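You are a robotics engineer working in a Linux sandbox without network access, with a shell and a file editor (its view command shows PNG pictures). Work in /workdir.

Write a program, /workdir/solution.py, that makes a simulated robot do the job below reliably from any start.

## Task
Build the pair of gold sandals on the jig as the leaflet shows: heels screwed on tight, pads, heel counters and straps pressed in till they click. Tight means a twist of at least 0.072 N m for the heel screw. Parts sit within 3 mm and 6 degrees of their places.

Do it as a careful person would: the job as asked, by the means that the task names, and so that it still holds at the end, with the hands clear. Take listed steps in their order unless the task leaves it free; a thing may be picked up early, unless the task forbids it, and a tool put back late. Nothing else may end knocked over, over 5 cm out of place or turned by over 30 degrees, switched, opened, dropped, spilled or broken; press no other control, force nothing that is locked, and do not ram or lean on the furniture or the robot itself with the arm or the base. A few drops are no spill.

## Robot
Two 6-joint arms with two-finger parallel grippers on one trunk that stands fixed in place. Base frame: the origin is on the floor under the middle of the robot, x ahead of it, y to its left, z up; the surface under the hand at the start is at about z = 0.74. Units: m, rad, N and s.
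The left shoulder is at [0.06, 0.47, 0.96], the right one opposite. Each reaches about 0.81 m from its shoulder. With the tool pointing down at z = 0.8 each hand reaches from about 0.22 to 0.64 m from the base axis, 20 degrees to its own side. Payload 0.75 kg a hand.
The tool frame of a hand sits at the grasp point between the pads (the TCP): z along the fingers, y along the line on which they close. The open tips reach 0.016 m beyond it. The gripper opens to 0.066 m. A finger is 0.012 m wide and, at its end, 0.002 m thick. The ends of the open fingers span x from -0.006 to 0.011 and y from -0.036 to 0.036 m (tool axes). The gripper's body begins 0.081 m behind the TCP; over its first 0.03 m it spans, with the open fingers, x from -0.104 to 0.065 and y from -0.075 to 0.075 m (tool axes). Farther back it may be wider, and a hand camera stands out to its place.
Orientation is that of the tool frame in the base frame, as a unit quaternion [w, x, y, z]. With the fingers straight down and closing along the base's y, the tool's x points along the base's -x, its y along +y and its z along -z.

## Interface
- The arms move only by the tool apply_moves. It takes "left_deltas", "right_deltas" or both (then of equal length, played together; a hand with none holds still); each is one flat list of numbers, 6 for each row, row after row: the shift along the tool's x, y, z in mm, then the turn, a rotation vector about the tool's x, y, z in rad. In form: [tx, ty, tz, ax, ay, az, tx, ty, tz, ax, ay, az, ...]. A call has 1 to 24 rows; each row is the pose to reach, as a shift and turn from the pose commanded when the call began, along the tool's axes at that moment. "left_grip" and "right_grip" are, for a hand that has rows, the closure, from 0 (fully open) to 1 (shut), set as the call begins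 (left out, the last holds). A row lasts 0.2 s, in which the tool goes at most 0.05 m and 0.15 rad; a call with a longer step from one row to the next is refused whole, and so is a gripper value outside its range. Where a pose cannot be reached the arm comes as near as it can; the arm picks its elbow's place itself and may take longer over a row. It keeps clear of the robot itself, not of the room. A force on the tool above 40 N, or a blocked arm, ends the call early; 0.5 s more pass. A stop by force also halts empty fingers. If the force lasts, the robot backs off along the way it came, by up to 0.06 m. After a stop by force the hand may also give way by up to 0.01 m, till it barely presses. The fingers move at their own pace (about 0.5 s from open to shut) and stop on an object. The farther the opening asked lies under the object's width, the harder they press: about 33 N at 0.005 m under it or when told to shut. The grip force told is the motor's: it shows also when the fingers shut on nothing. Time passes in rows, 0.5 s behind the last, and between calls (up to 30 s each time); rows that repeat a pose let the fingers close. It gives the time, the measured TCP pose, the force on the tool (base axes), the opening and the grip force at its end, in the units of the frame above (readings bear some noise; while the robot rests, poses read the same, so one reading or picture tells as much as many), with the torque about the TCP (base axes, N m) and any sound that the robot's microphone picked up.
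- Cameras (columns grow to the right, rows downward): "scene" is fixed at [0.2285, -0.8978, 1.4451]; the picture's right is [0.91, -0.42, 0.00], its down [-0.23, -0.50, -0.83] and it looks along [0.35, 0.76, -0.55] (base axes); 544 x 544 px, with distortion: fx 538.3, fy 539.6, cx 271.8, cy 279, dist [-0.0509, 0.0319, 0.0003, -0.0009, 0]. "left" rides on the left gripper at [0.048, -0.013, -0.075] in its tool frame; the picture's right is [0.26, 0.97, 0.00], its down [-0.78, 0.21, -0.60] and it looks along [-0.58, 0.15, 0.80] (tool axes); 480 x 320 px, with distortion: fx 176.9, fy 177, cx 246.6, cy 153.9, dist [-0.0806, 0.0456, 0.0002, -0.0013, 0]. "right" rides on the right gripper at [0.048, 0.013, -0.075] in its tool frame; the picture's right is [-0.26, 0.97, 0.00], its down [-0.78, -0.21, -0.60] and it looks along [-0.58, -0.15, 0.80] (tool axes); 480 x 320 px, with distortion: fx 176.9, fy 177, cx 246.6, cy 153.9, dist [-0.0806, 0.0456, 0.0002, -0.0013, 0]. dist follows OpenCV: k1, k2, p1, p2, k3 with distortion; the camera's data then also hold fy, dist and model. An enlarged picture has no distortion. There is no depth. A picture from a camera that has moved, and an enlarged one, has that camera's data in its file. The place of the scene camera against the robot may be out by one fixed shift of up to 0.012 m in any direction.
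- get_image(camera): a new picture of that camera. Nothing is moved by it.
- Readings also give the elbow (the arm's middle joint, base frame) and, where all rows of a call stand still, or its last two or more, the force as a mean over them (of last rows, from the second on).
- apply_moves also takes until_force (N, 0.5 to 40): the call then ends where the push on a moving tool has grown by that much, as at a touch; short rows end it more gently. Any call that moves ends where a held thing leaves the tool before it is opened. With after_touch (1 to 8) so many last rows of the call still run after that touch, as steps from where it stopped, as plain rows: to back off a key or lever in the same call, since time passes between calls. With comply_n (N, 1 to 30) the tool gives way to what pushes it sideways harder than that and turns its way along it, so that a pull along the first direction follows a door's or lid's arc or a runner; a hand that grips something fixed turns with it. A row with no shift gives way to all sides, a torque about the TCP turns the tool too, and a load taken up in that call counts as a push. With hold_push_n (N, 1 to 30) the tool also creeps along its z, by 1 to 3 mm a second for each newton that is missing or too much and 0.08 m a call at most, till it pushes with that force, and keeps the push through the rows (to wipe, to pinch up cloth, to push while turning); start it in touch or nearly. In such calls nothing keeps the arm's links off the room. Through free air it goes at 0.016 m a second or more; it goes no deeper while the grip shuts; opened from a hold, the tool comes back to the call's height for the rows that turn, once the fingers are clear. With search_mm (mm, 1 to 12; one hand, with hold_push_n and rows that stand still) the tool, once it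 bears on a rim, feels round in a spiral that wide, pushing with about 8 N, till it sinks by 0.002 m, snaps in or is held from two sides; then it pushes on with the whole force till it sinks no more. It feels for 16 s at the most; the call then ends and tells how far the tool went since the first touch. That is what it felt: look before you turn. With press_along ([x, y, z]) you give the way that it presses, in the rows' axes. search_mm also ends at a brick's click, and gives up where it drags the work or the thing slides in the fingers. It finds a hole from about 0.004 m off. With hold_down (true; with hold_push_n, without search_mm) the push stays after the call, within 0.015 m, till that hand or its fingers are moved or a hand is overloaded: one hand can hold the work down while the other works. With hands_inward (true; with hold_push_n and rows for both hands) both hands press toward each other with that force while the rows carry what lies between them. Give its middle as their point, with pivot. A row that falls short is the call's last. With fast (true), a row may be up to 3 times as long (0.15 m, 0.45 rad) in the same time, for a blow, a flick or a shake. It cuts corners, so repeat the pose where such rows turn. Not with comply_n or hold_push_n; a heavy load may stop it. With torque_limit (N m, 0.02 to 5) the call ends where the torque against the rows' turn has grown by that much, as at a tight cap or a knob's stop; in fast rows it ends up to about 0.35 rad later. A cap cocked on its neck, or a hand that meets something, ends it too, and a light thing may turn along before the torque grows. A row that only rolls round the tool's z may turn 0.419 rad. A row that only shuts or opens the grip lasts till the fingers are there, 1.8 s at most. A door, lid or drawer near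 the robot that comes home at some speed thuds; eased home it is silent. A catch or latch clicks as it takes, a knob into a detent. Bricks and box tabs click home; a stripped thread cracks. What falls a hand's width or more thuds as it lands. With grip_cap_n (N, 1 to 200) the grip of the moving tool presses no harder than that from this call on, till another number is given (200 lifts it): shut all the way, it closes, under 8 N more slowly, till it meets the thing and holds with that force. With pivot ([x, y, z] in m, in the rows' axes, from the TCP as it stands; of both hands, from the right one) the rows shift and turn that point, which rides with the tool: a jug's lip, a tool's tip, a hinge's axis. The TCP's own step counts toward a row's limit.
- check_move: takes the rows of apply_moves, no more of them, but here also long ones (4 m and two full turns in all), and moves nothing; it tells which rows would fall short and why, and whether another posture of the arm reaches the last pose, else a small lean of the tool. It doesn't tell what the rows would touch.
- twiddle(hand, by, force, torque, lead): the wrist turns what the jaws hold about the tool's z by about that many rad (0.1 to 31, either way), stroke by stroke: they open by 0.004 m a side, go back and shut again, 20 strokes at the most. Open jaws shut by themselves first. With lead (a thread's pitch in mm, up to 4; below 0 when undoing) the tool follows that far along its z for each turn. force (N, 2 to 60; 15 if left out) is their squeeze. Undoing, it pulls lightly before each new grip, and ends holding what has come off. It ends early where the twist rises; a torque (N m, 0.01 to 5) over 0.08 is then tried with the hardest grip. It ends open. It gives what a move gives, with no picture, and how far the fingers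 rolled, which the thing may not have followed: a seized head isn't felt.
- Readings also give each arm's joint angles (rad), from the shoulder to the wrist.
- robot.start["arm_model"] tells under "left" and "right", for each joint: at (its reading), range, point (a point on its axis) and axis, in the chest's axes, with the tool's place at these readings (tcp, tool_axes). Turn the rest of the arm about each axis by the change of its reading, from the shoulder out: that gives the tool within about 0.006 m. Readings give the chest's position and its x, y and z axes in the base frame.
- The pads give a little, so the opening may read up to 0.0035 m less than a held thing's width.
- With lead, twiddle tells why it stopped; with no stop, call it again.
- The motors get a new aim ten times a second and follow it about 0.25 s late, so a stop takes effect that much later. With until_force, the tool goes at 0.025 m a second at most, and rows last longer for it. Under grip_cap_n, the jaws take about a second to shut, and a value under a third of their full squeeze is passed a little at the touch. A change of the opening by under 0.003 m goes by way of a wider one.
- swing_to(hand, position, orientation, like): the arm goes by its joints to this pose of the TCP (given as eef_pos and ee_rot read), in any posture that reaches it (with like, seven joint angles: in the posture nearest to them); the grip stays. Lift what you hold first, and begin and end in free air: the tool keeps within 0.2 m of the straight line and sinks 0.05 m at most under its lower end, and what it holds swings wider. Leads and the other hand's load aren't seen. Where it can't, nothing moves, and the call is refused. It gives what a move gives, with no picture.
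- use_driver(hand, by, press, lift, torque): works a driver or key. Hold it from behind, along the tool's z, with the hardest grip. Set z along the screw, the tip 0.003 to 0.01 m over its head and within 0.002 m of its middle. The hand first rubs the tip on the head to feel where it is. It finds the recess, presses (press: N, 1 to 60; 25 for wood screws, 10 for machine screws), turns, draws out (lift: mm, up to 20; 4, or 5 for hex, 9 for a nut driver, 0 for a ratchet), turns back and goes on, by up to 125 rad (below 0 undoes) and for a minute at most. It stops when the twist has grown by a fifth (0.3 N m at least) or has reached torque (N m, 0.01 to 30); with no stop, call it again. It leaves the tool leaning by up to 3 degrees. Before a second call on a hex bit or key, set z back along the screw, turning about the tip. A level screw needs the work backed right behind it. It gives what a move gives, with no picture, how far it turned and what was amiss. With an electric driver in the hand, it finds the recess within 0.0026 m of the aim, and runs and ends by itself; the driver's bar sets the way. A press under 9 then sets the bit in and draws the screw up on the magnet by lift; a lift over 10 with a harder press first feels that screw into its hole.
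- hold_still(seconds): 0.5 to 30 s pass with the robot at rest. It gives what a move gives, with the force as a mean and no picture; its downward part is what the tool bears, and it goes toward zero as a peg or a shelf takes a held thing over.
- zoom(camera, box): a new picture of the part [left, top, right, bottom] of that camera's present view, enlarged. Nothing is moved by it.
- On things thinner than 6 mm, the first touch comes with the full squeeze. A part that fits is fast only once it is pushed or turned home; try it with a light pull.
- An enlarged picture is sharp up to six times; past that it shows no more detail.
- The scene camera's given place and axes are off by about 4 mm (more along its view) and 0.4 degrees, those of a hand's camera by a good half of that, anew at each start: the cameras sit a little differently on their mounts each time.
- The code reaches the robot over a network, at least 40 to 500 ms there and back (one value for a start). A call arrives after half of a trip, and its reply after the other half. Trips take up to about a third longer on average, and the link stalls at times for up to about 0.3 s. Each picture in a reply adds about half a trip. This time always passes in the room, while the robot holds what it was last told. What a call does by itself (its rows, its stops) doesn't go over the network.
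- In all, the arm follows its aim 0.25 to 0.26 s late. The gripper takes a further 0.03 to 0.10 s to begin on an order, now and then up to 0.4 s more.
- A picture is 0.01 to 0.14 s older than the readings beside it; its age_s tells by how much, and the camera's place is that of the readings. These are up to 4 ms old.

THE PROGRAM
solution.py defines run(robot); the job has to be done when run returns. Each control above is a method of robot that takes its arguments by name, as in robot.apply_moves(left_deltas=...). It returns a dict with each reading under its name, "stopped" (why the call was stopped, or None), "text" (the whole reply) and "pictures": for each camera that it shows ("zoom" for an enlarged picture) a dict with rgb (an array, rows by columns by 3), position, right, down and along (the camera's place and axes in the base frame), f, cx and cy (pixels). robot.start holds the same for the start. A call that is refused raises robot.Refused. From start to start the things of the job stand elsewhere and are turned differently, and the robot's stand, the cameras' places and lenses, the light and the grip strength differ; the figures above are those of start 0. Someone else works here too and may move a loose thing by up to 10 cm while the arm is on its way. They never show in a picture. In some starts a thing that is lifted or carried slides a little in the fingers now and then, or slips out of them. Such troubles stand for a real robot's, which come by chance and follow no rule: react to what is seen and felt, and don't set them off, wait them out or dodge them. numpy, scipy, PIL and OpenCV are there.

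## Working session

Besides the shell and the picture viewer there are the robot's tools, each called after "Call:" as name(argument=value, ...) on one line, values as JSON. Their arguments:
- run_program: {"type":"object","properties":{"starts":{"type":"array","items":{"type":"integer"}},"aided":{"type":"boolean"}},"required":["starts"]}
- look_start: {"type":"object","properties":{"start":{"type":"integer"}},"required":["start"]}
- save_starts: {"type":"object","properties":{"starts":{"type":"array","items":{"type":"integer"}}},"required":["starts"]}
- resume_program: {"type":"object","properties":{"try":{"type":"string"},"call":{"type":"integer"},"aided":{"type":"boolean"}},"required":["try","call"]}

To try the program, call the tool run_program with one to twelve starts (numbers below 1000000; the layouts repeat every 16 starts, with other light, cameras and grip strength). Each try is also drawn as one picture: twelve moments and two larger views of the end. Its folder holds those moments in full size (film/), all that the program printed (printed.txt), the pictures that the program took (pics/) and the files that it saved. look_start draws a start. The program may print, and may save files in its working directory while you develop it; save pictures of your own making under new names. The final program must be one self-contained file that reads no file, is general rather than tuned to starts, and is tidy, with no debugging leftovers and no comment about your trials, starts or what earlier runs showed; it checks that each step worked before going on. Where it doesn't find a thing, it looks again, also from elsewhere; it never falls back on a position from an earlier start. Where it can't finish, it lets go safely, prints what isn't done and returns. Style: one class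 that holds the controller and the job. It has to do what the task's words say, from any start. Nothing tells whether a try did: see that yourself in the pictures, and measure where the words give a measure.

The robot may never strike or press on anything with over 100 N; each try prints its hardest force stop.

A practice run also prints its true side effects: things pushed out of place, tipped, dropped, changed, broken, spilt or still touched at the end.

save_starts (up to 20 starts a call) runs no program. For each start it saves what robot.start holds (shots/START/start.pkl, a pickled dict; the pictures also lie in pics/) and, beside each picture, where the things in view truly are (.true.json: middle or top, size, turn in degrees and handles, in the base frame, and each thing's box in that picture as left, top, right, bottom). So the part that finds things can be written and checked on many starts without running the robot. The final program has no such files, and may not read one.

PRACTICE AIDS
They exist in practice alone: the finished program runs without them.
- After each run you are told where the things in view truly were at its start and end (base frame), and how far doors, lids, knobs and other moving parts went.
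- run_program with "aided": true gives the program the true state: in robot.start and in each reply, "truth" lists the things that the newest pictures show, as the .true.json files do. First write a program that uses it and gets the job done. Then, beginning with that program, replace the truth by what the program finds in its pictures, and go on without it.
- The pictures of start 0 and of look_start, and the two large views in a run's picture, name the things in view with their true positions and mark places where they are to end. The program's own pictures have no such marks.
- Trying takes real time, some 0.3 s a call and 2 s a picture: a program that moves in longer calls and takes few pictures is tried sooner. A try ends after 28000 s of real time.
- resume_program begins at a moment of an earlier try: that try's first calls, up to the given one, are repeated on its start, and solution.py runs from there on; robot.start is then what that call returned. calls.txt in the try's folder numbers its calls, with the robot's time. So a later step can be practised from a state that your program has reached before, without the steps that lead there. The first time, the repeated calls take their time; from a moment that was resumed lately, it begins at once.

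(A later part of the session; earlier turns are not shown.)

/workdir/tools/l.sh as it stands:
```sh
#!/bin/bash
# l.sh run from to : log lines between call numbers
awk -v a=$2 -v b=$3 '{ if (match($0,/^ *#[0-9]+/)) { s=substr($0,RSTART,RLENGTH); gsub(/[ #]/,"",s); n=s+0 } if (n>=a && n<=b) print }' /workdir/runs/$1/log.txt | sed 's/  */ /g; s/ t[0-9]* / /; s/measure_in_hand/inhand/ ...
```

Call:
run_program(starts=[47,63,48,50,51,53,56,59,49,52,58,61], aided=true)

```text
start 47: the program ran to its end; ended at 3077 s after 1779 calls; force stops 0; side effects: sd bow1 is still touched; picture: runs/059_start47/film.png
truly, at the start (base frame, m): block heel middle [0.466, 0.318, 0.774], turned -45.0 degrees; left sandal sole middle [0.555, 0.12, 0.775], turned -90.0 degrees; block heel middle [0.511, 0.434, 0.765], turned -163.0 degrees; right sandal sole middle [0.555, -0.24, 0.775], turned -90.0 degrees; heel screw middle [0.6, 0.411, 0.749], turned 18.0 degrees; heel pad middle [0.415, 0.225, 0.761], turned -90.0 degrees; heel counter middle [0.615, 0.299, 0.77], turned 103.0 degrees; wide strap middle [0.676, 0.41, 0.764], turned 161.0 degrees; bow strap middle [0.621, 0.191, 0.769], turned 5.0 degrees; heel pad middle [0.415, -0.345, 0.761], turned -90.0 degrees; heel counter middle [0.49, -0.345, 0.775], turned -90.0 degrees; wide strap middle [0.542, -0.33, 0.757], turned 82.0 degrees; bow strap middle [0.647, -0.374, 0.77], turned 1.0 degrees; sandal kit board middle [0.54, -0.06, 0.767], turned -90.0 degrees; sandal jig middle [0.555, -0.06, 0.756], turned -90.0 degrees; cross screwdriver middle [0.54, -0.438, 0.764], turned 0.0 degrees
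truly, at the end (base frame, m): block heel middle [0.464, -0.115, 0.782], turned -90.0 degrees; left sandal sole middle [0.556, -0.006, 0.783], turned -91.0 degrees; block heel middle [0.463, -0.005, 0.782], turned -89.0 degrees; right sandal sole middle [0.556, -0.115, 0.783], turned -90.0 degrees; heel pad middle [0.465, -0.005, 0.814], turned -107.0 degrees; heel counter middle [0.456, -0.004, 0.828], turned -91.0 degrees; wide strap middle [0.589, -0.115, 0.783], turned 90.0 degrees; bow strap middle [0.547, 0.268, 0.756], turned -138.0 degrees; heel pad middle [0.465, -0.115, 0.814], turned -53.0 degrees; heel counter middle [0.457, -0.115, 0.828], turned -90.0 degrees; wide strap middle [0.589, -0.006, 0.783], turned 90.0 degrees; bow strap middle [0.457, 0.172, 0.897], turned 48.0 degrees; sandal kit board middle [0.54, -0.06, 0.767], turned -90.0 degrees; sandal jig middle [0.556, -0.06, 0.756], turned -90.0 degrees
left [('bow', ['left', 'right'])] #1312 the fingers missed the wide|#1541 no way to bring the bow to its place|#1652 no way to bring the bow to its place|#1712 the left arm fell short cpu 276 real 4396

start 63: the program ran to its end; ended at 2922 s after 1949 calls; force stops 0; side effects: none; picture: runs/059_start63/film.png
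truly, at the start (base frame, m): block heel middle [0.466, 0.318, 0.774], turned -45.0 degrees; left sandal sole middle [0.555, 0.12, 0.775], turned -90.0 degrees; block heel middle [0.511, 0.434, 0.765], turned -163.0 degrees; right sandal sole middle [0.555, -0.24, 0.775], turned -90.0 degrees; heel screw middle [0.6, 0.411, 0.749], turned 18.0 degrees; heel pad middle [0.415, 0.225, 0.761], turned -90.0 degrees; heel counter middle [0.615, 0.299, 0.77], turned 103.0 degrees; wide strap middle [0.676, 0.41, 0.764], turned 161.0 degrees; bow strap middle [0.621, 0.191, 0.769], turned 5.0 degrees; heel screw middle [0.388, 0.001, 0.758], turned 131.0 degrees; heel pad middle [0.415, -0.345, 0.761], turned -90.0 degrees; heel counter middle [0.49, -0.345, 0.775], turned -90.0 degrees; wide strap middle [0.542, -0.33, 0.757], turned 82.0 degrees; bow strap middle [0.647, -0.374, 0.77], turned 1.0 degrees; sandal jig middle [0.555, -0.06, 0.756], turned -90.0 degrees; sandal kit board middle [0.54, -0.06, 0.767], turned -90.0 degrees
truly, at the end (base frame, m): block heel middle [0.463, -0.116, 0.782], turned -87.0 degrees; left sandal sole middle [0.555, -0.006, 0.783], turned -91.0 degrees; block heel middle [0.462, -0.005, 0.782], turned -90.0 degrees; right sandal sole middle [0.555, -0.115, 0.783], turned -90.0 degrees; heel pad middle [0.464, -0.005, 0.814], turned -152.0 degrees; heel counter middle [0.456, -0.005, 0.828], turned -91.0 degrees; wide strap middle [0.588, -0.115, 0.783], turned 90.0 degrees; bow strap middle [0.632, -0.114, 0.779], turned -90.0 degrees; heel pad middle [0.464, -0.115, 0.814], turned -61.0 degrees; heel counter middle [0.456, -0.115, 0.828], turned -90.0 degrees; wide strap middle [0.588, -0.007, 0.783], turned 89.0 degrees;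 bow strap middle [0.632, -0.007, 0.779], turned 88.0 degrees; cross screwdriver middle [0.54, -0.438, 0.764], turned 0.0 degrees
left [] #344 stopped in row 5 (right hand): the held thing left the tool;|#1330 the fingers missed the wide|#1631 no way to bring the bow to its place|#1761 no way to bring the bow to its place cpu 271 real 3942

start 48: the program ran to its end; ended at 2223 s after 1741 calls; force stops 0; side effects: none; picture: runs/059_start48/film.png
truly, at the start (base frame, m): block heel middle [0.626, 0.349, 0.774], turned 47.0 degrees; left sandal sole middle [0.505, 0.12, 0.775], turned -90.0 degrees; block heel middle [0.478, 0.409, 0.765], turned 120.0 degrees; right sandal sole middle [0.505, -0.24, 0.775], turned -90.0 degrees; heel pad middle [0.365, 0.225, 0.761], turned -90.0 degrees; heel counter middle [0.384, 0.288, 0.77], turned 166.0 degrees; wide strap middle [0.571, 0.42, 0.764], turned 160.0 degrees; bow strap middle [0.667, 0.193, 0.753], turned -148.0 degrees; heel pad middle [0.365, -0.345, 0.761], turned -90.0 degrees; heel counter middle [0.326, -0.271, 0.769], turned 138.0 degrees; wide strap middle [0.589, -0.323, 0.773], turned -94.0 degrees; bow strap middle [0.74, -0.474, 0.747], turned 43.0 degrees; sandal kit board middle [0.49, -0.06, 0.767], turned -90.0 degrees; sandal jig middle [0.505, -0.06, 0.756], turned -90.0 degrees
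truly, at the end (base frame, m): block heel middle [0.413, -0.115, 0.782], turned -89.0 degrees; left sandal sole middle [0.506, -0.006, 0.783], turned -91.0 degrees; block heel middle [0.413, -0.005, 0.782], turned -88.0 degrees; right sandal sole middle [0.506, -0.115, 0.783], turned -90.0 degrees; heel pad middle [0.415, -0.005, 0.814], turned -76.0 degrees; heel counter middle [0.407, -0.005, 0.828], turned -91.0 degrees; wide strap middle [0.539, -0.006, 0.783], turned 89.0 degrees; bow strap middle [0.583, -0.114, 0.779], turned 90.0 degrees; heel pad middle [0.415, -0.116, 0.814], turned -59.0 degrees; heel counter middle [0.407, -0.116, 0.828], turned -89.0 degrees; wide strap middle [0.539, -0.115, 0.783], turned -89.0 degrees; bow strap middle [0.583, -0.007, 0.779], turned 89.0 degrees; cross screwdriver middle [0.49, -0.438, 0.764], turned 0.0 degrees
left [] #1266 the pad has not clicked in cpu 133 real 3183

start 50: the program ran to its end; ended at 2529 s after 1534 calls; force stops 0; side effects: none; picture: runs/059_start50/film.png
truly, at the start (base frame, m): block heel middle [0.519, 0.273, 0.774], turned 74.0 degrees; left sandal sole middle [0.455, 0.12, 0.775], turned -90.0 degrees; block heel middle [0.675, 0.286, 0.765], turned 104.0 degrees; right sandal sole middle [0.455, -0.24, 0.775], turned -90.0 degrees; heel screw middle [0.381, 0.46, 0.749], turned 172.0 degrees; heel pad middle [0.315, 0.225, 0.761], turned -90.0 degrees; heel counter middle [0.443, 0.275, 0.77], turned -120.0 degrees; wide strap middle [0.6, 0.401, 0.764], turned -121.0 degrees; bow strap middle [0.402, 0.372, 0.758], turned 65.0 degrees; heel screw middle [0.607, 0.208, 0.758], turned -5.0 degrees; heel pad middle [0.315, -0.345, 0.761], turned -90.0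 degrees; heel counter middle [0.678, -0.392, 0.76], turned 83.0 degrees; wide strap middle [0.424, -0.34, 0.773], turned 106.0 degrees; bow strap middle [0.56, -0.324, 0.769], turned -15.0 degrees; sandal jig middle [0.455, -0.06, 0.756], turned -90.0 degrees; sandal kit board middle [0.44, -0.06, 0.767], turned -90.0 degrees
truly, at the end (base frame, m): block heel middle [0.362, -0.115, 0.782], turned -89.0 degrees; left sandal sole middle [0.456, -0.005, 0.783], turned -90.0 degrees; block heel middle [0.363, -0.005, 0.782], turned -88.0 degrees; right sandal sole middle [0.455, -0.115, 0.783], turned -90.0 degrees; heel pad middle [0.365, -0.005, 0.814], turned -104.0 degrees; heel counter middle [0.357, -0.005, 0.828], turned -90.0 degrees; wide strap middle [0.489, -0.005, 0.783], turned 90.0 degrees; bow strap middle [0.533, -0.005, 0.779], turned -90.0 degrees; heel pad middle [0.364, -0.115, 0.814], turned -75.0 degrees; heel counter middle [0.356, -0.115, 0.828], turned -90.0 degrees; wide strap middle [0.488, -0.115, 0.783], turned 90.0 degrees; bow strap middle [0.532, -0.115, 0.779], turned -90.0 degrees; cross screwdriver middle [0.44, -0.438, 0.764], turned 0.0 degrees
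left []  cpu 146 real 3356

start 51: the program ran to its end; ended at 2077 s after 1419 calls; force stops 0; side effects: sd sole left on the floor; sd sole left is still touched; picture: runs/059_start51/film.png
truly, at the start (base frame, m): block heel middle [0.638, 0.436, 0.765], turned 118.0 degrees; left sandal sole middle [0.505, 0.12, 0.775], turned -90.0 degrees; block heel middle [0.557, 0.451, 0.765], turned -5.0 degrees; right sandal sole middle [0.505, -0.24, 0.775], turned -90.0 degrees; heel screw middle [0.523, 0.402, 0.749], turned 12.0 degrees; heel pad middle [0.365, 0.225, 0.761], turned -90.0 degrees; heel counter middle [0.393, 0.298, 0.77], turned -127.0 degrees; wide strap middle [0.61, 0.198, 0.773], turned 159.0 degrees; bow strap middle [0.319, 0.159, 0.755], turned 141.0 degrees; heel screw middle [0.571, 0.358, 0.758], turned -36.0 degrees; heel pad middle [0.365, -0.345, 0.761], turned -90.0 degrees; heel counter middle [0.333, -0.254, 0.77], turned -169.0 degrees; wide strap middle [0.702, -0.372, 0.764], turned 139.0 degrees; bow strap middle [0.625, -0.322, 0.769], turned 92.0 degrees; sandal kit board middle [0.49, -0.06, 0.767], turned -90.0 degrees; sandal jig middle [0.505, -0.06, 0.756], turned -90.0 degrees
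truly, at the end (base frame, m): block heel middle [0.413, -0.005, 0.782], turned -91.0 degrees; left sandal sole middle [0.159, -0.03, 0.071], turned 171.0 degrees; block heel middle [0.413, -0.115, 0.782], turned -89.0 degrees; right sandal sole middle [0.505, -0.24, 0.775], turned -90.0 degrees; heel screw middle [0.523, 0.402, 0.749], turned 12.0 degrees; heel pad middle [0.365, 0.225, 0.761], turned -90.0 degrees; heel counter middle [0.393, 0.298, 0.77], turned -127.0 degrees; wide strap middle [0.61, 0.198, 0.773], turned 159.0 degrees; bow strap middle [0.318, 0.158, 0.754], turned 143.0 degrees; heel screw middle [0.571, 0.358, 0.758], turned -36.0 degrees; heel pad middle [0.365, -0.345, 0.761], turned -90.0 degrees; heel counter middle [0.333, -0.254, 0.77], turned -169.0 degrees; wide strap middle [0.702, -0.372, 0.764], turned 139.0 degrees; bow strap middle [0.625, -0.322, 0.769], turned 92.0 degrees; sandal jig middle [0.505, -0.06, 0.756], turned -90.0 degrees; sandal kit board middle [0.49, -0.06, 0.767], turned -90.0 degrees
left [('sole', ['left', 'right'])] #289 the left sole is not where it was|#314 no way to bring the left sole to its place|#511 a part is missing: sole|#650 a part is missing: sole|#800 a part is missing: sole|#958 a part is missing: sole|#1103 a part is missing: sole|#1260 a part is missing: sole|#1419 a part is missing: sole cpu 227 real 2950

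start 53: the program ran to its end; ended at 2350 s after 1671 calls; force stops 0; side effects: none; picture: runs/059_start53/film.png
truly, at the start (base frame, m): block heel middle [0.635, 0.361, 0.765], turned 98.0 degrees; left sandal sole middle [0.555, 0.07, 0.775], turned -90.0 degrees; block heel middle [0.431, 0.237, 0.774], turned -65.0 degrees; right sandal sole middle [0.555, -0.29, 0.775], turned -90.0 degrees; heel screw middle [0.609, 0.296, 0.758], turned -1.0 degrees; heel pad middle [0.415, 0.175, 0.761], turned -90.0 degrees; heel counter middle [0.687, 0.162, 0.77], turned -90.0 degrees; wide strap middle [0.759, 0.269, 0.764], turned -158.0 degrees; bow strap middle [0.448, 0.332, 0.76], turned 29.0 degrees; heel screw middle [0.578, 0.288, 0.758], turned -132.0 degrees; heel pad middle [0.415, -0.395, 0.761], turned -90.0 degrees; heel counter middle [0.768, -0.39, 0.76], turned 62.0 degrees; wide strap middle [0.547, -0.407, 0.773], turned 64.0 degrees; bow strap middle [0.66, -0.395, 0.771], turned -90.0 degrees; sandal kit board middle [0.54, -0.11, 0.767], turned -90.0 degrees; sandal jig middle [0.555, -0.11, 0.756], turned -90.0 degrees
truly, at the end (base frame, m): block heel middle [0.463, -0.165, 0.782], turned -88.0 degrees; left sandal sole middle [0.556, -0.055, 0.783], turned -90.0 degrees; block heel middle [0.463, -0.056, 0.782], turned -88.0 degrees; right sandal sole middle [0.556, -0.164, 0.783], turned -90.0 degrees; heel pad middle [0.465, -0.055, 0.814], turned -59.0 degrees; heel counter middle [0.457, -0.055, 0.828], turned -90.0 degrees; wide strap middle [0.589, -0.055, 0.783], turned 90.0 degrees; bow strap middle [0.633, -0.054, 0.779], turned -89.0 degrees; heel pad middle [0.465, -0.164, 0.814], turned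 -74.0 degrees; heel counter middle [0.457, -0.165, 0.828], turned -89.0 degrees; wide strap middle [0.589, -0.164, 0.783], turned -90.0 degrees; bow strap middle [0.633, -0.164, 0.779], turned -90.0 degrees; cross screwdriver middle [0.54, -0.488, 0.764], turned 0.0 degrees
left []  cpu 183 real 3414

start 56: the program ran to its end; ended at 2882 s after 1632 calls; force stops 0; side effects: none; picture: runs/059_start56/film.png
truly, at the start (base frame, m): block heel middle [0.509, 0.329, 0.774], turned 80.0 degrees; left sandal sole middle [0.505, 0.12, 0.775], turned -90.0 degrees; block heel middle [0.715, 0.194, 0.761], turned 141.0 degrees; right sandal sole middle [0.505, -0.24, 0.775], turned -90.0 degrees; heel screw middle [0.296, 0.099, 0.749], turned -47.0 degrees; heel pad middle [0.365, 0.225, 0.761], turned -90.0 degrees; heel counter middle [0.55, 0.212, 0.774], turned -36.0 degrees; wide strap middle [0.698, 0.352, 0.748], turned -126.0 degrees; bow strap middle [0.412, 0.336, 0.769], turned 49.0 degrees; heel pad middle [0.365, -0.345, 0.761], turned -90.0 degrees; heel counter middle [0.334, -0.429, 0.77], turned -113.0 degrees; wide strap middle [0.549, -0.366, 0.774], turned 5.0 degrees; bow strap middle [0.661, -0.451, 0.753], turned -178.0 degrees; sandal jig middle [0.505, -0.06, 0.756], turned -90.0 degrees; sandal kit board middle [0.49, -0.06, 0.767], turned -90.0 degrees; cross screwdriver middle [0.49, -0.438, 0.764], turned 0.0 degrees
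truly, at the end (base frame, m): block heel middle [0.413, -0.006, 0.782], turned -88.0 degrees; left sandal sole middle [0.505, -0.005, 0.783], turned -90.0 degrees; block heel middle [0.413, -0.115, 0.782], turned -88.0 degrees; right sandal sole middle [0.506, -0.115, 0.783], turned -90.0 degrees; heel screw middle [0.415, -0.115, 0.804], turned -135.0 degrees; heel pad middle [0.414, -0.005, 0.814], turned -120.0 degrees; heel counter middle [0.406, -0.005, 0.828], turned -90.0 degrees; wide strap middle [0.538, -0.004, 0.783], turned 90.0 degrees; bow strap middle [0.583, -0.115, 0.779], turned 90.0 degrees; heel pad middle [0.415, -0.114, 0.814], turned -58.0 degrees; heel counter middle [0.407, -0.114, 0.828], turned -90.0 degrees; wide strap middle [0.539, -0.115, 0.783], turned 90.0 degrees; bow strap middle [0.582, -0.004, 0.779], turned -90.0 degrees; cross screwdriver middle [0.49, -0.438, 0.764], turned 0.0 degrees
left [] #1191 the pad has not clicked in|#1218 the pad has not clicked in|#1247 the pad has not clicked in cpu 147 real 3932

start 59: the program ran to its end; ended at 2778 s after 1590 calls; force stops 0; side effects: none; picture: runs/059_start59/film.png
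truly, at the start (base frame, m): block heel middle [0.412, 0.444, 0.765], turned -4.0 degrees; left sandal sole middle [0.505, 0.12, 0.775], turned -90.0 degrees; block heel middle [0.718, 0.243, 0.761], turned 45.0 degrees; right sandal sole middle [0.505, -0.24, 0.775], turned -90.0 degrees; heel screw middle [0.409, 0.181, 0.758], turned -120.0 degrees; heel pad middle [0.365, 0.225, 0.761], turned -90.0 degrees; heel counter middle [0.388, 0.314, 0.77], turned -60.0 degrees; wide strap middle [0.651, 0.401, 0.764], turned -80.0 degrees; bow strap middle [0.322, 0.266, 0.755], turned 91.0 degrees; heel screw middle [0.302, 0.113, 0.749], turned -92.0 degrees; heel pad middle [0.365, -0.345, 0.761], turned -90.0 degrees; heel counter middle [0.464, -0.352, 0.775], turned -86.0 degrees; wide strap middle [0.627, -0.338, 0.773], turned -79.0 degrees; bow strap middle [0.694, -0.35, 0.76], turned -54.0 degrees; sandal jig middle [0.505, -0.06, 0.756], turned -90.0 degrees; sandal kit board middle [0.49, -0.06, 0.767], turned -90.0 degrees
truly, at the end (base frame, m): block heel middle [0.413, -0.006, 0.782], turned -87.0 degrees; left sandal sole middle [0.506, -0.004, 0.783], turned -90.0 degrees; block heel middle [0.414, -0.115, 0.782], turned -89.0 degrees; right sandal sole middle [0.507, -0.115, 0.783], turned -90.0 degrees; heel pad middle [0.415, -0.005, 0.814], turned -105.0 degrees; heel counter middle [0.407, -0.005, 0.828], turned -90.0 degrees; wide strap middle [0.539, -0.004, 0.783], turned -90.0 degrees; bow strap middle [0.583, -0.004, 0.779], turned -90.0 degrees; heel screw middle [0.416, -0.115, 0.804], turned 145.0 degrees; heel pad middle [0.416, -0.114, 0.814], turned -59.0 degrees; heel counter middle [0.408, -0.114, 0.828], turned -90.0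 degrees; wide strap middle [0.54, -0.115, 0.783], turned -90.0 degrees; bow strap middle [0.584, -0.115, 0.779], turned -90.0 degrees; cross screwdriver middle [0.49, -0.438, 0.764], turned 0.0 degrees
left [] #1159 the pad has not clicked in|#1181 the pad has not clicked in|#1204 the pad has not clicked in|#1230 the pad has not clicked in cpu 138 real 3570

start 49: the program ran to its end; ended at 2205 s after 1544 calls; force stops 0; side effects: none; picture: runs/059_start49/film.png
truly, at the start (base frame, m): block heel middle [0.718, 0.352, 0.765], turned -102.0 degrees; left sandal sole middle [0.455, 0.17, 0.775], turned -90.0 degrees; block heel middle [0.685, 0.257, 0.765], turned -169.0 degrees; right sandal sole middle [0.455, -0.19, 0.775], turned -90.0 degrees; heel pad middle [0.315, 0.275, 0.761], turned -90.0 degrees; heel counter middle [0.565, 0.298, 0.774], turned -74.0 degrees; wide strap middle [0.323, 0.336, 0.773], turned 129.0 degrees; bow strap middle [0.284, 0.167, 0.756], turned -65.0 degrees; heel screw middle [0.275, 0.043, 0.758], turned -159.0 degrees; heel pad middle [0.315, -0.295, 0.761], turned -90.0 degrees; heel counter middle [0.416, -0.273, 0.774], turned -114.0 degrees; wide strap middle [0.48, -0.295, 0.775], turned -90.0 degrees; bow strap middle [0.536, -0.326, 0.77], turned -168.0 degrees; sandal jig middle [0.455, -0.01, 0.756], turned -90.0 degrees; sandal kit board middle [0.44, -0.01, 0.767], turned -90.0 degrees; cross screwdriver middle [0.44, -0.388, 0.764], turned 0.0 degrees
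truly, at the end (base frame, m): block heel middle [0.362, -0.062, 0.782], turned -91.0 degrees; left sandal sole middle [0.455, 0.047, 0.783], turned -90.0 degrees; block heel middle [0.363, 0.048, 0.782], turned -93.0 degrees; right sandal sole middle [0.454, -0.063, 0.783], turned -90.0 degrees; heel pad middle [0.364, 0.047, 0.814], turned -90.0 degrees; heel counter middle [0.356, 0.048, 0.828], turned -90.0 degrees; wide strap middle [0.488, 0.047, 0.783], turned -91.0 degrees; bow strap middle [0.532, 0.046, 0.779], turned -90.0 degrees; heel screw middle [0.363, -0.062, 0.804], turned 110.0 degrees; heel pad middle [0.363, -0.063, 0.814], turned -88.0 degrees; heel counter middle [0.355, -0.063, 0.828], turned -90.0 degrees; wide strap middle [0.487, -0.063, 0.783], turned -90.0 degrees; bow strap middle [0.531, -0.063, 0.779], turned 90.0 degrees; cross screwdriver middle [0.439, -0.386, 0.764], turned 0.0 degrees
left [] #205 a part has slipped out of the fingers|#380 stopped in row 7 (right hand): the held thing left the tool;|#1470 the bow is not where it was cpu 167 real 3334

start 52: the program ran to its end; ended at 1952 s after 1539 calls; force stops 0; side effects: none; picture: runs/059_start52/film.png
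truly, at the start (base frame, m): block heel middle [0.509, 0.355, 0.765], turned -74.0 degrees; left sandal sole middle [0.455, 0.07, 0.775], turned -90.0 degrees; block heel middle [0.523, 0.173, 0.774], turned -39.0 degrees; right sandal sole middle [0.455, -0.29, 0.775], turned -90.0 degrees; heel screw middle [0.296, 0.021, 0.758], turned -4.0 degrees; heel pad middle [0.315, 0.175, 0.761], turned -90.0 degrees; heel counter middle [0.33, 0.336, 0.764], turned 120.0 degrees; wide strap middle [0.661, 0.195, 0.764], turned -150.0 degrees; bow strap middle [0.289, 0.117, 0.769], turned -107.0 degrees; heel screw middle [0.567, 0.371, 0.749], turned 107.0 degrees; heel pad middle [0.315, -0.395, 0.761], turned -90.0 degrees; heel counter middle [0.385, -0.416, 0.775], turned 123.0 degrees; wide strap middle [0.599, -0.472, 0.773], turned -91.0 degrees; bow strap middle [0.521, -0.418, 0.769], turned -96.0 degrees; sandal jig middle [0.455, -0.11, 0.756], turned -90.0 degrees; sandal kit board middle [0.44, -0.11, 0.767], turned -90.0 degrees
truly, at the end (base frame, m): block heel middle [0.362, -0.056, 0.782], turned -88.0 degrees; left sandal sole middle [0.455, -0.056, 0.783], turned -91.0 degrees; block heel middle [0.363, -0.166, 0.782], turned -88.0 degrees; right sandal sole middle [0.456, -0.166, 0.783], turned -90.0 degrees; heel pad middle [0.364, -0.055, 0.814], turned -107.0 degrees; heel counter middle [0.356, -0.055, 0.828], turned -91.0 degrees; wide strap middle [0.488, -0.056, 0.783], turned 89.0 degrees; bow strap middle [0.532, -0.057, 0.779], turned -91.0 degrees; heel pad middle [0.365, -0.166, 0.814], turned -59.0 degrees; heel counter middle [0.357, -0.165, 0.828], turned -90.0 degrees; wide strap middle [0.489, -0.166, 0.783], turned -90.0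 degrees; bow strap middle [0.533, -0.166, 0.779], turned -90.0 degrees; cross screwdriver middle [0.44, -0.488, 0.764], turned 0.0 degrees
left []  cpu 139 real 2986

start 58: the program ran to its end; ended at 2473 s after 1734 calls; force stops 0; side effects: none; picture: runs/059_start58/film.png
truly, at the start (base frame, m): block heel middle [0.637, 0.227, 0.765], turned -137.0 degrees; left sandal sole middle [0.405, 0.12, 0.775], turned -90.0 degrees; block heel middle [0.438, 0.407, 0.765], turned -25.0 degrees; right sandal sole middle [0.405, -0.24, 0.775], turned -90.0 degrees; heel screw middle [0.298, 0.355, 0.758], turned -122.0 degrees; heel pad middle [0.265, 0.225, 0.761], turned -90.0 degrees; heel counter middle [0.343, 0.388, 0.76], turned 41.0 degrees; wide strap middle [0.548, 0.352, 0.753], turned 93.0 degrees; bow strap middle [0.592, 0.323, 0.747], turned 93.0 degrees; heel screw middle [0.383, 0.242, 0.758], turned -37.0 degrees; heel pad middle [0.265, -0.345, 0.761], turned -90.0 degrees; heel counter middle [0.34, -0.345, 0.775], turned -90.0 degrees; wide strap middle [0.429, -0.372, 0.773], turned -158.0 degrees; bow strap middle [0.621, -0.421, 0.747], turned 47.0 degrees; sandal jig middle [0.405, -0.06, 0.756], turned -90.0 degrees; sandal kit board middle [0.39, -0.06, 0.767], turned -90.0 degrees
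truly, at the end (base frame, m): block heel middle [0.314, -0.115, 0.782], turned -90.0 degrees; left sandal sole middle [0.406, -0.006, 0.783], turned -90.0 degrees; block heel middle [0.314, -0.005, 0.782], turned -89.0 degrees; right sandal sole middle [0.406, -0.116, 0.783], turned -91.0 degrees; heel screw middle [0.315, -0.005, 0.804], turned 124.0 degrees; heel pad middle [0.315, -0.005, 0.814], turned -97.0 degrees; heel counter middle [0.307, -0.005, 0.828], turned -91.0 degrees; wide strap middle [0.439, -0.006, 0.783], turned -90.0 degrees; bow strap middle [0.483, -0.116, 0.779], turned -91.0 degrees; heel pad middle [0.315, -0.115, 0.814], turned -61.0 degrees; heel counter middle [0.307, -0.115, 0.828], turned -91.0 degrees; wide strap middle [0.439, -0.116, 0.783], turned -90.0 degrees; bow strap middle [0.483, -0.006, 0.779], turned 90.0 degrees; cross screwdriver middle [0.391, -0.438, 0.764], turned 0.0 degrees
left [] #198 stopped in row 6 (left hand): the held thing left the tool; |#382 the heel does not go in|#1265 a part has slipped out of the fingers|#1463 a part has slipped out of the fingers cpu 242 real 3529

start 61: the program ran to its end; ended at 2320 s after 1517 calls; force stops 0; side effects: none; picture: runs/059_start61/film.png
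truly, at the start (base frame, m): block heel middle [0.677, 0.341, 0.765], turned 48.0 degrees; left sandal sole middle [0.455, 0.17, 0.775], turned -90.0 degrees; block heel middle [0.641, 0.478, 0.765], turned -146.0 degrees; right sandal sole middle [0.455, -0.19, 0.775], turned -90.0 degrees; heel screw middle [0.384, 0.227, 0.758], turned 52.0 degrees; heel pad middle [0.315, 0.275, 0.761], turned -90.0 degrees; heel counter middle [0.449, 0.361, 0.77], turned 114.0 degrees; wide strap middle [0.359, 0.467, 0.764], turned -139.0 degrees; bow strap middle [0.635, 0.261, 0.76], turned -111.0 degrees; heel screw middle [0.29, 0.325, 0.758], turned -150.0 degrees; heel pad middle [0.315, -0.295, 0.761], turned -90.0 degrees; heel counter middle [0.39, -0.295, 0.775], turned -90.0 degrees; wide strap middle [0.48, -0.295, 0.775], turned -90.0 degrees; bow strap middle [0.632, -0.328, 0.76], turned -110.0 degrees; sandal jig middle [0.455, -0.01, 0.756], turned -90.0 degrees; sandal kit board middle [0.44, -0.01, 0.767], turned -90.0 degrees
truly, at the end (base frame, m): block heel middle [0.363, 0.045, 0.782], turned -95.0 degrees; left sandal sole middle [0.455, 0.044, 0.783], turned -90.0 degrees; block heel middle [0.362, -0.065, 0.782], turned -90.0 degrees; right sandal sole middle [0.456, -0.066, 0.783], turned -90.0 degrees; heel pad middle [0.364, 0.045, 0.814], turned -105.0 degrees; heel counter middle [0.356, 0.045, 0.828], turned -91.0 degrees; wide strap middle [0.488, 0.044, 0.783], turned -90.0 degrees; bow strap middle [0.532, 0.044, 0.779], turned -90.0 degrees; heel pad middle [0.365, -0.065, 0.814], turned -75.0 degrees; heel counter middle [0.356, -0.065, 0.828], turned -90.0 degrees; wide strap middle [0.489, -0.066, 0.783], turned -90.0 degrees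; bow strap middle [0.533, -0.066, 0.779], turned -90.0 degrees; cross screwdriver middle [0.44, -0.388, 0.764], turned 0.0 degrees
left [] #222 a part has slipped out of the fingers cpu 153 real 3416
```

```bash
cd /workdir; cp -r src tmp/src_059; tools/l.sh 059_start51 280 335 220; ls runs/059_start51/v | awk -F_ '$1>=285 && $1<=330' | sort -n | tr '\n' ' '
```

```text
#282 creep 14 (-0.6 0.3 6.5|0)(-0.5 0.1 6.5|1)(-0.1 -0.4 4.5|0)(-0.3 0.4 2.0|1)(-0.2 0.4 1.8|0)(-0.0 0.2 1.5|1)(-0.0 0.2 1.1|1)(0.1 -0.1 0.8|2)(0.2 -0.0 0.4|2)
#287 meas gauge 2 0.90 [0.3 0.2 -0.2 -0. 0.2 -0.2]
#287 sits heel left [0.5 0.2 0.2 0. 0. -0.3] False ([-77, 55, 42], -91.0, 0)
#287 STEP sole ['left', 'right']
#287 plan left sole 1.7 l50/t23
#287 plan right sole 0.4 r53/t0
#287 plan left sole 1.7 l50/t23
#289 meas close_in 1 0.09 [0. 0. 0. 0. 0. 0.]
#289 pinch left left sole gap 65.8 of 49.9 0.1 [17.2 3.1 -43.1]
Mishap: the left sole is not where it was
#289 MISHAP ['advance', 'advance', 'fetch', 'pick', 'pinch_part', 'pinch_part', 'close_in']
#296 examine [15. 180. 36.] ('left sole', ([-28., 140., -24.]), 'up 0.95')
#296 STEP sole ['left', 'right']
#296 plan left sole 2.6 l54/t11
#296 plan right sole 0.4 r53/t0
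#296 plan left sole 2.6 l54/t11
#299 meas close_in 1 0.88 [-0.7 0. -0. -0.1 0.2 -0.1]
#305 pinch left left sole gap 50.1 of 54.3 32.5 [-0.6 0. -0.4]
#308 meas inhand 1 0.94 [3.3 4.2 -2.5 0.1 -4.4 -8.8]
#308 plan left sole inf l49/t8
 #312 apply_moves: heard: thud
Mishap: no way to bring the left sole to its place
#314 MISHAP ['advance', 'advance', 'fetch']
#323 examine [-199. 115. 35.] None
287_heel.jpg 289_leftsole.jpg 296_ex.jpg 299_leftsole.jpg 308_leftsole.jpg 323_ex.jpg 
```

View /workdir/runs/059_start51/film.png

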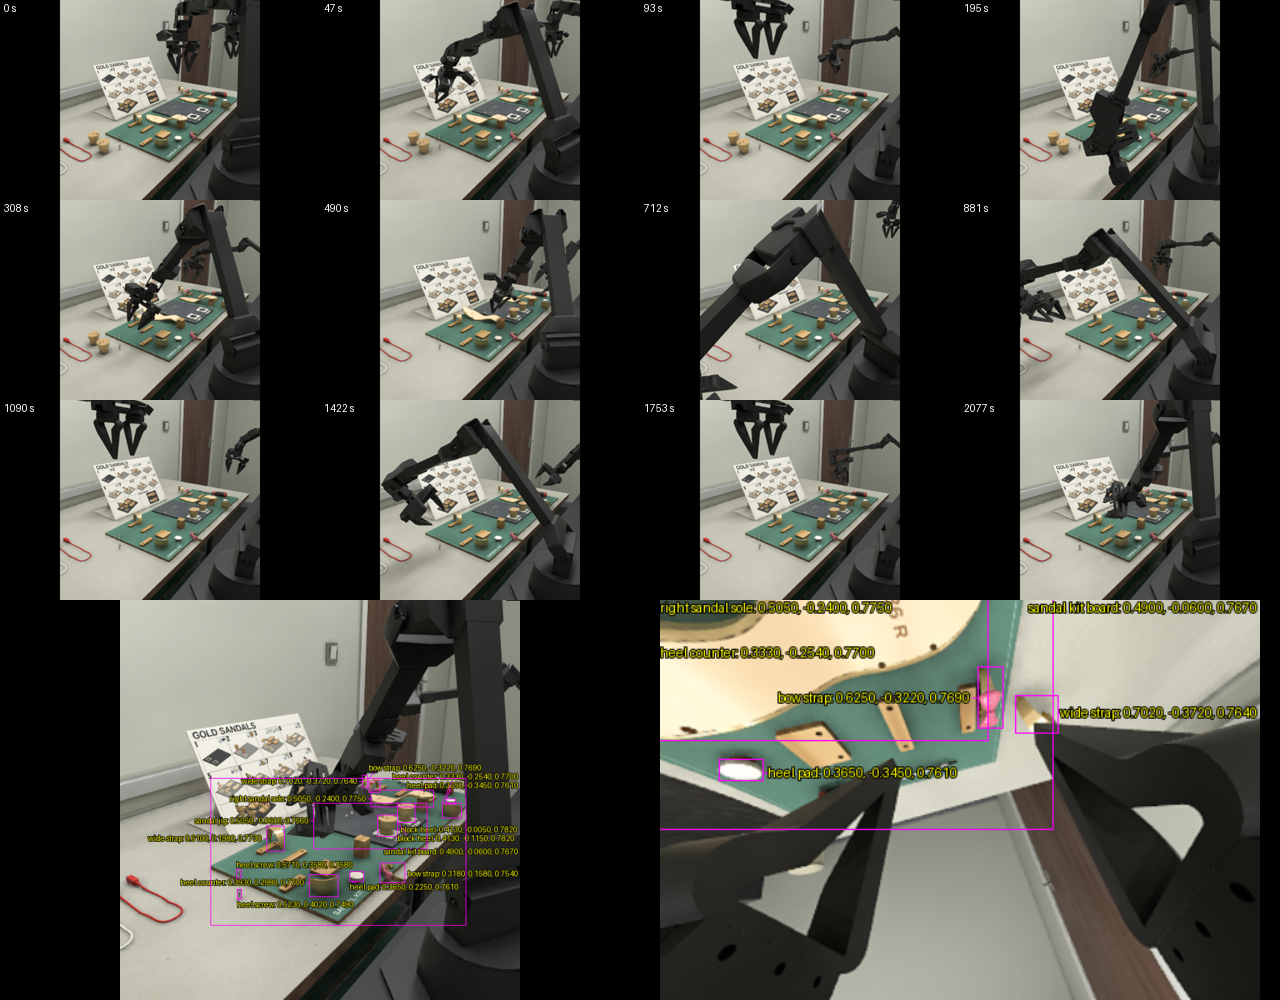

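```bash
cd /workdir; tools/l.sh 059_start47 1470 1779 150 | grep -v "close_in\|over \|creep" | uniq | head -90
```

```text
#1471 meas inhand 1 0.80 [-0.7 0.2 -0.3 -0.5 1.4 -0.2]
#1471 plan bow 13.6 r11/t46>l11/t57
#1473 meas inhand 1 0.76 [0.2 0. -0. 0. -0.5 -0. ]
#1481 pinch left bow gap 9.9 of 10.8 33.1 [-0.1 -0.5 1.6]
#1486 meas inhand 1 0.75 [0.1 -0.5 0.3 0.5 0.6 -0.9]
#1486 plan bow 16.9 l10/t57>r11/t34>l11/t57
#1488 meas inhand 1 0.70 [-0. -0.3 -0.1 -0. 0.2 -0.2]
#1497 pinch right bow gap 10.8 of 11.2 33.3 [0.8 0.6 1.2]
#1503 meas inhand 1 0.91 [0.1 -0.1 0. -0.1 0.1 -0.1]
#1503 plan bow 13.6 r11/t34>l11/t57
#1505 meas inhand 1 0.92 [-0. -0. 0. 0.1 0. 0. ]
#1512 pinch left bow gap 10.6 of 10.8 33.2 [0.9 -0.6 0.6]
#1518 meas inhand 1 0.69 [-0.9 -0.8 -0.4 0.8 2.3 0.1]
#1518 plan bow 16.9 l10/t57>r11/t34>l11/t57
#1520 meas inhand 1 0.68 [-0.2 -0.2 -0.1 0.2 0.3 0. ]
#1528 pinch right bow gap 11.5 of 11.2 32.9 [1.1 -0.2 0.2]
#1534 meas inhand 1 0.89 [-0.7 0.1 -0.2 -0.3 0.8 -0.1]
Mishap: no way to bring the bow to its place
#1541 MISHAP ['advance', 'advance', 'fetch']
#1556 examine [-118. -339. 29.] ('bow', ([-118., -339., 15.]), 'up 1.00')
#1556 STEP bow ['left', 'right']
#1556 plan bow 14.9 r10/t23>l11/t57
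#1556 plan bow 1.6 r56/t34
#1556 plan bow 14.2 r10/t23>l11/t57
#1556 plan bow 2.1 r56/t34
#1556 plan bow 14.2 r10/t23>l11/t57
#1563 pinch right bow gap 10.4 of 10.4 32.5 [-0.9 -0. -0.4]
#1566 meas inhand 1 0.94 [0.5 -0.5 -0.1 -0.6 -0.7 0.2]
#1566 plan bow 13.5 r10/t22>l11/t57
#1569 meas inhand 1 0.90 [0.1 0.3 -0.1 0.5 -0.3 -0. ]
#1579 pinch left bow gap 10.6 of 10.8 32.8 [1.4 0.2 2.1]
#1585 meas inhand 1 0.69 [-0.6 -0.4 -0.5 0.3 1.7 1.7]
#1585 plan bow 17.0 l10/t57>r11/t56>l11/t57
#1587 meas inhand 1 0.71 [-0.1 0.1 0.2 -0.2 -0.2 0.1]
#1595 pinch right bow gap 11.4 of 11.2 33.2 [-0.3 0. 0. ]
#1600 meas inhand 1 0.78 [-0.3 -0.6 -0.3 -1.1 0.2 0.2]
#1600 plan bow 13.6 r11/t57>l11/t57
#1602 meas inhand 1 0.78 [0.3 -0.3 -0.5 -1.2 0.4 -0.9]
#1612 pinch left bow gap 10.5 of 10.8 32.6 [0.5 -0.1 0.6]
#1617 meas inhand 1 0.69 [0.5 -0.4 -0. -0.5 1.8 -0.5]
#1617 plan bow 17.0 l10/t57>r11/t56>l11/t57
#1619 meas inhand 1 0.70 [0. -0.2 -0.1 -0. 0.2 -0.1]
#1626 pinch right bow gap 11.4 of 11.2 33.2 [-0.6 0.7 1.1]
#1631 meas inhand 1 0.80 [0.3 -0.2 -0.1 0.1 -0.4 0.9]
#1631 plan bow 13.6 r11/t56>l11/t57
#1633 meas inhand 1 0.80 [0.1 -0.1 0. 0.1 -0.2 -0.1]
#1641 pinch left bow gap 10.3 of 10.8 32.6 [0.2 0.5 0.2]
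#1646 meas inhand 1 0.73 [0.6 0.1 0.7 0.1 1.1 -0.4]
Mishap: no way to bring the bow to its place
#1652 MISHAP ['advance', 'advance', 'fetch']
#1668 examine [29. 346. 39.] ('bow', ([17., 317., 13.]), 'up 0.26')
#1668 STEP bow ['left', 'right']
#1668 plan bow 17.5 l5/t69>r11/t45>l12/t57
#1668 plan bow 2.1 r56/t34
#1668 plan bow 14.0 r10/t23>l12/t57
#1668 plan bow 5.2 l13/t90>r56/t34
#1668 plan bow 14.0 r10/t23>l12/t57
#1677 pinch right bow gap 10.9 of 10.4 33.5 [-1.3 0.7 -0.4]
#1680 meas inhand 1 0.93 [0.8 -0.9 -1.2 0.4 0.6 0.1]
#1680 plan bow 12.7 r11/t23>l12/t57
#1683 meas inhand 1 0.92 [0.4 0.5 -0.1 1. -0.3 0.1]
#1693 pinch left bow gap 11.5 of 11.7 32.4 [1.2 0.4 1.2]
#1699 meas inhand 1 0.74 [-0.3 -0.5 -0.2 -0.6 0.3 0.3]
#1699 plan bow 9.0 l11/t56
#1701 meas inhand 1 0.74 [-0. 0.2 -0. -0. 0.2 0.2]
#1705 meas gauge 2 0.86 [-2. 1.2 0. 0. 0.1 0.2]
 #1712 apply_moves: left hand out of reach, approached as far as the arm can: row 1 (row 1: joint 2 at its end (1 is at the shoulder); short by 0.004 
Mishap: the left arm fell short
#1724 STEP bow ['left', 'right']
#1724 plan bow 18.2 l5/t81>r11/t56>l11/t57
#1724 plan bow 4.8 l11/t56>r11/t34
#1724 plan bow 16.9 l11/t56>r11/t34>l11/t57
#1724 plan bow 5.2 l13/t90>r56/t34
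#1724 plan bow 16.9 l11/t56>r11/t34>l11/t57
#1726 meas inhand 1 0.75 [2.3 -2.5 1. -1.9 -3.4 3. ]
#1734 pinch right bow gap 11.6 of 11.2 34.1 [-0.2 0.4 0.2]
#1740 meas inhand 1 0.90 [-0. -0.7 0.2 -1.1 0.2 0.4]
#1740 plan bow 13.6 r12/t34>l11/t57
#1742 meas inhand 1 0.90 [0. 0. -0. 0.1 -0. -0.1]
#1752 pinch left bow gap 10.4 of 10.8 33.0 [-0.8 0.6 1.2]
#1758 meas inhand 1 0.70 [0.3 -1.1 0.3 1.2 1.1 -1.1]
#1758 plan bow 16.9 l10/t57>r11/t34>l11/t57
#1760 meas inhand 1 0.70 [-0.1 -0.2 -0.1 0.1 0.3 0.2]
#1772 pinch right bow gap 11.7 of 11.2 32.6 [-0.3 -0.8 0.9]
#1778 meas inhand 1 0.89 [-0.4 -0.2 0.1 -0.5 0.5 -0. ]
#1778 plan bow 13.6 r12/t35>l11/t57
#1779 TIMEOUT
```

```bash
cd /workdir; tools/l.sh 059_start63 1560 1949 150 | grep -v "close_in\|over \|creep\|gauge\|push" | uniq | head -70
```

```text
#1569 pinch left bow gap 10.5 of 10.8 29.7 [0.6 -0.5 1.4]
#1574 meas inhand 1 0.75 [0.6 -0.2 -0.2 -0.9 1.2 -1.8]
#1574 plan bow 17.0 l10/t58>r11/t56>l11/t57
#1576 meas inhand 1 0.77 [-0.1 -0.3 -0. 0.3 0.2 -0.1]
#1584 pinch right bow gap 10.8 of 11.2 30.1 [-0.4 -0.1 0.2]
#1589 meas inhand 1 0.79 [0.1 0.6 0.8 -0.1 1.1 1.5]
#1589 plan bow 13.7 r11/t57>l11/t57
#1591 meas inhand 1 0.81 [0.6 0.3 -0.2 -0.3 0.2 -1.8]
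#1602 pinch left bow gap 10.5 of 10.8 29.7 [-0.2 -0.3 -0.5]
#1607 meas inhand 1 0.72 [0.9 -0.7 0. -0.8 2.6 -0.9]
#1607 plan bow 17.0 l10/t58>r11/t56>l11/t57
#1609 meas inhand 1 0.77 [-0.1 -0.2 0.1 0.2 0.2 -0.1]
#1620 pinch right bow gap 11.1 of 11.2 30.1 [0.2 -1.1 0.6]
#1625 meas inhand 1 0.80 [-0.8 0.6 0.6 -0.5 1.5 -0.1]
Mishap: no way to bring the bow to its place
#1631 MISHAP ['advance', 'advance', 'fetch']
#1646 examine [-129. -217. 39.] ('bow', ([-133., -254., 43.]), 'up -0.97')
#1646 STEP bow ['left', 'right']
#1646 plan bow 14.4 r11/t169>l11/t57
#1646 plan bow 2.1 r56/t34
#1646 plan bow 14.8 r10/t23>l11/t57
#1646 plan bow 7.9 r56/t180>l13/t90>r56/t34
#1646 plan bow 14.4 r11/t169>l11/t57
#1654 pinch right bow gap 9.9 of 11.2 29.9 [0.4 -1.3 -0.6]
#1657 meas inhand 1 0.78 [1.1 -1.6 -0.6 -7.1 -6.9 -0.8]
#1657 plan bow 13.8 r10/t159>l11/t57
#1660 meas inhand 1 0.78 [-0.6 0.2 0.8 0.1 -0.5 -0.3]
#1674 pinch left bow gap 11.3 of 10.8 29.6 [-2. -0.7 1. ]
#1679 meas inhand 1 0.71 [0.4 0.2 -0.3 -1. 2.3 1.6]
#1679 plan bow 17.0 l11/t57>r11/t34>l11/t57
#1682 meas inhand 1 0.72 [-0.2 0.3 0.3 -0.1 0.3 0. ]
#1699 pinch right bow gap 11.5 of 11.2 30.0 [0.7 -0.9 -0.2]
#1705 meas inhand 1 0.92 [-0.7 -0.1 0.2 -1.1 1.5 -1. ]
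#1705 plan bow 13.6 r12/t36>l11/t57
#1707 meas inhand 1 0.92 [-0.1 -0. -0. -0.1 0. 0.1]
#1715 pinch left bow gap 10.6 of 10.8 30.2 [-0.1 -0.6 0.7]
#1721 meas inhand 1 0.69 [-0.2 -1.1 -0.1 1.1 1.7 -0.7]
#1721 plan bow 17.0 l10/t57>r11/t34>l11/t57
#1723 meas inhand 1 0.73 [-0.1 -0.2 -0.1 -0.2 -0. -0.1]
#1732 pinch right bow gap 11.6 of 11.2 30.3 [0.6 0.3 0.4]
#1738 meas inhand 1 0.92 [-0.1 -0.2 -0.2 -0.3 0.3 0.1]
#1738 plan bow 13.6 r12/t34>l11/t57
#1740 meas inhand 1 0.91 [-0. 0. -0. 0. 0.2 0.1]
#1749 pinch left bow gap 10.8 of 10.8 30.0 [0.2 0.5 -0. ]
#1755 meas inhand 1 0.71 [-0.3 -1.2 0.2 1.4 2.7 -1.4]
Mishap: no way to bring the bow to its place
#1761 MISHAP ['advance', 'advance', 'fetch']
#1778 examine [-128. 350. 38.] ('bow', ([-121., 329., 13.]), 'up 0.25')
#1778 STEP bow ['left', 'right']
#1778 plan bow 17.4 l5/t81>r11/t56>l12/t57
#1778 plan bow 2.1 r56/t34
#1778 plan bow 14.0 r10/t23>l12/t57
#1778 plan bow 5.0 l13/t90>r56/t34
#1778 plan bow 14.0 r10/t23>l12/t57
#1787 pinch right bow gap 10.5 of 10.4 29.8 [0.5 -0.1 -0.5]
#1790 meas inhand 1 0.95 [0.3 0.3 -0.5 1.1 0.2 0.5]
#1790 plan bow 12.7 r10/t23>l12/t57
#1793 meas inhand 1 0.93 [0. 0.2 0.3 0.4 -0.2 0.1]
#1803 pinch left bow gap 11.5 of 11.7 29.7 [-0.3 0.7 -0.5]
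#1809 meas inhand 1 0.75 [0.5 -1.2 0.5 1.1 -0.1 -2.3]
#1811 meas inhand 1 0.73 [-0.1 0.1 0.1 -0.1 0.5 0.1]
#1855 sits bow left [-0.4 0.5 1. 0.3 -0.2 -0.9] False ([92, 53, 40], 88.0, 0)
#1855 STEP bow ['left', 'right']
 #1874 apply_moves: heard: snap
#1879 STEP bow ['right']
#1879 plan bow 5.0 l13/t90>r56/t34
#1885 pinch left bow gap 10.9 of 13.0 30.2 [-0.1 0.4 -0.6]
#1888 meas inhand 1 0.87 [1. 0.1 0.7 -0.1 -0. -0.2]
#1888 plan bow 4.3 l11/t90>r56/t34
#1890 meas inhand 1 0.84 [0.2 -0.2 -0.2 0.9 0.2 -0.3]
```

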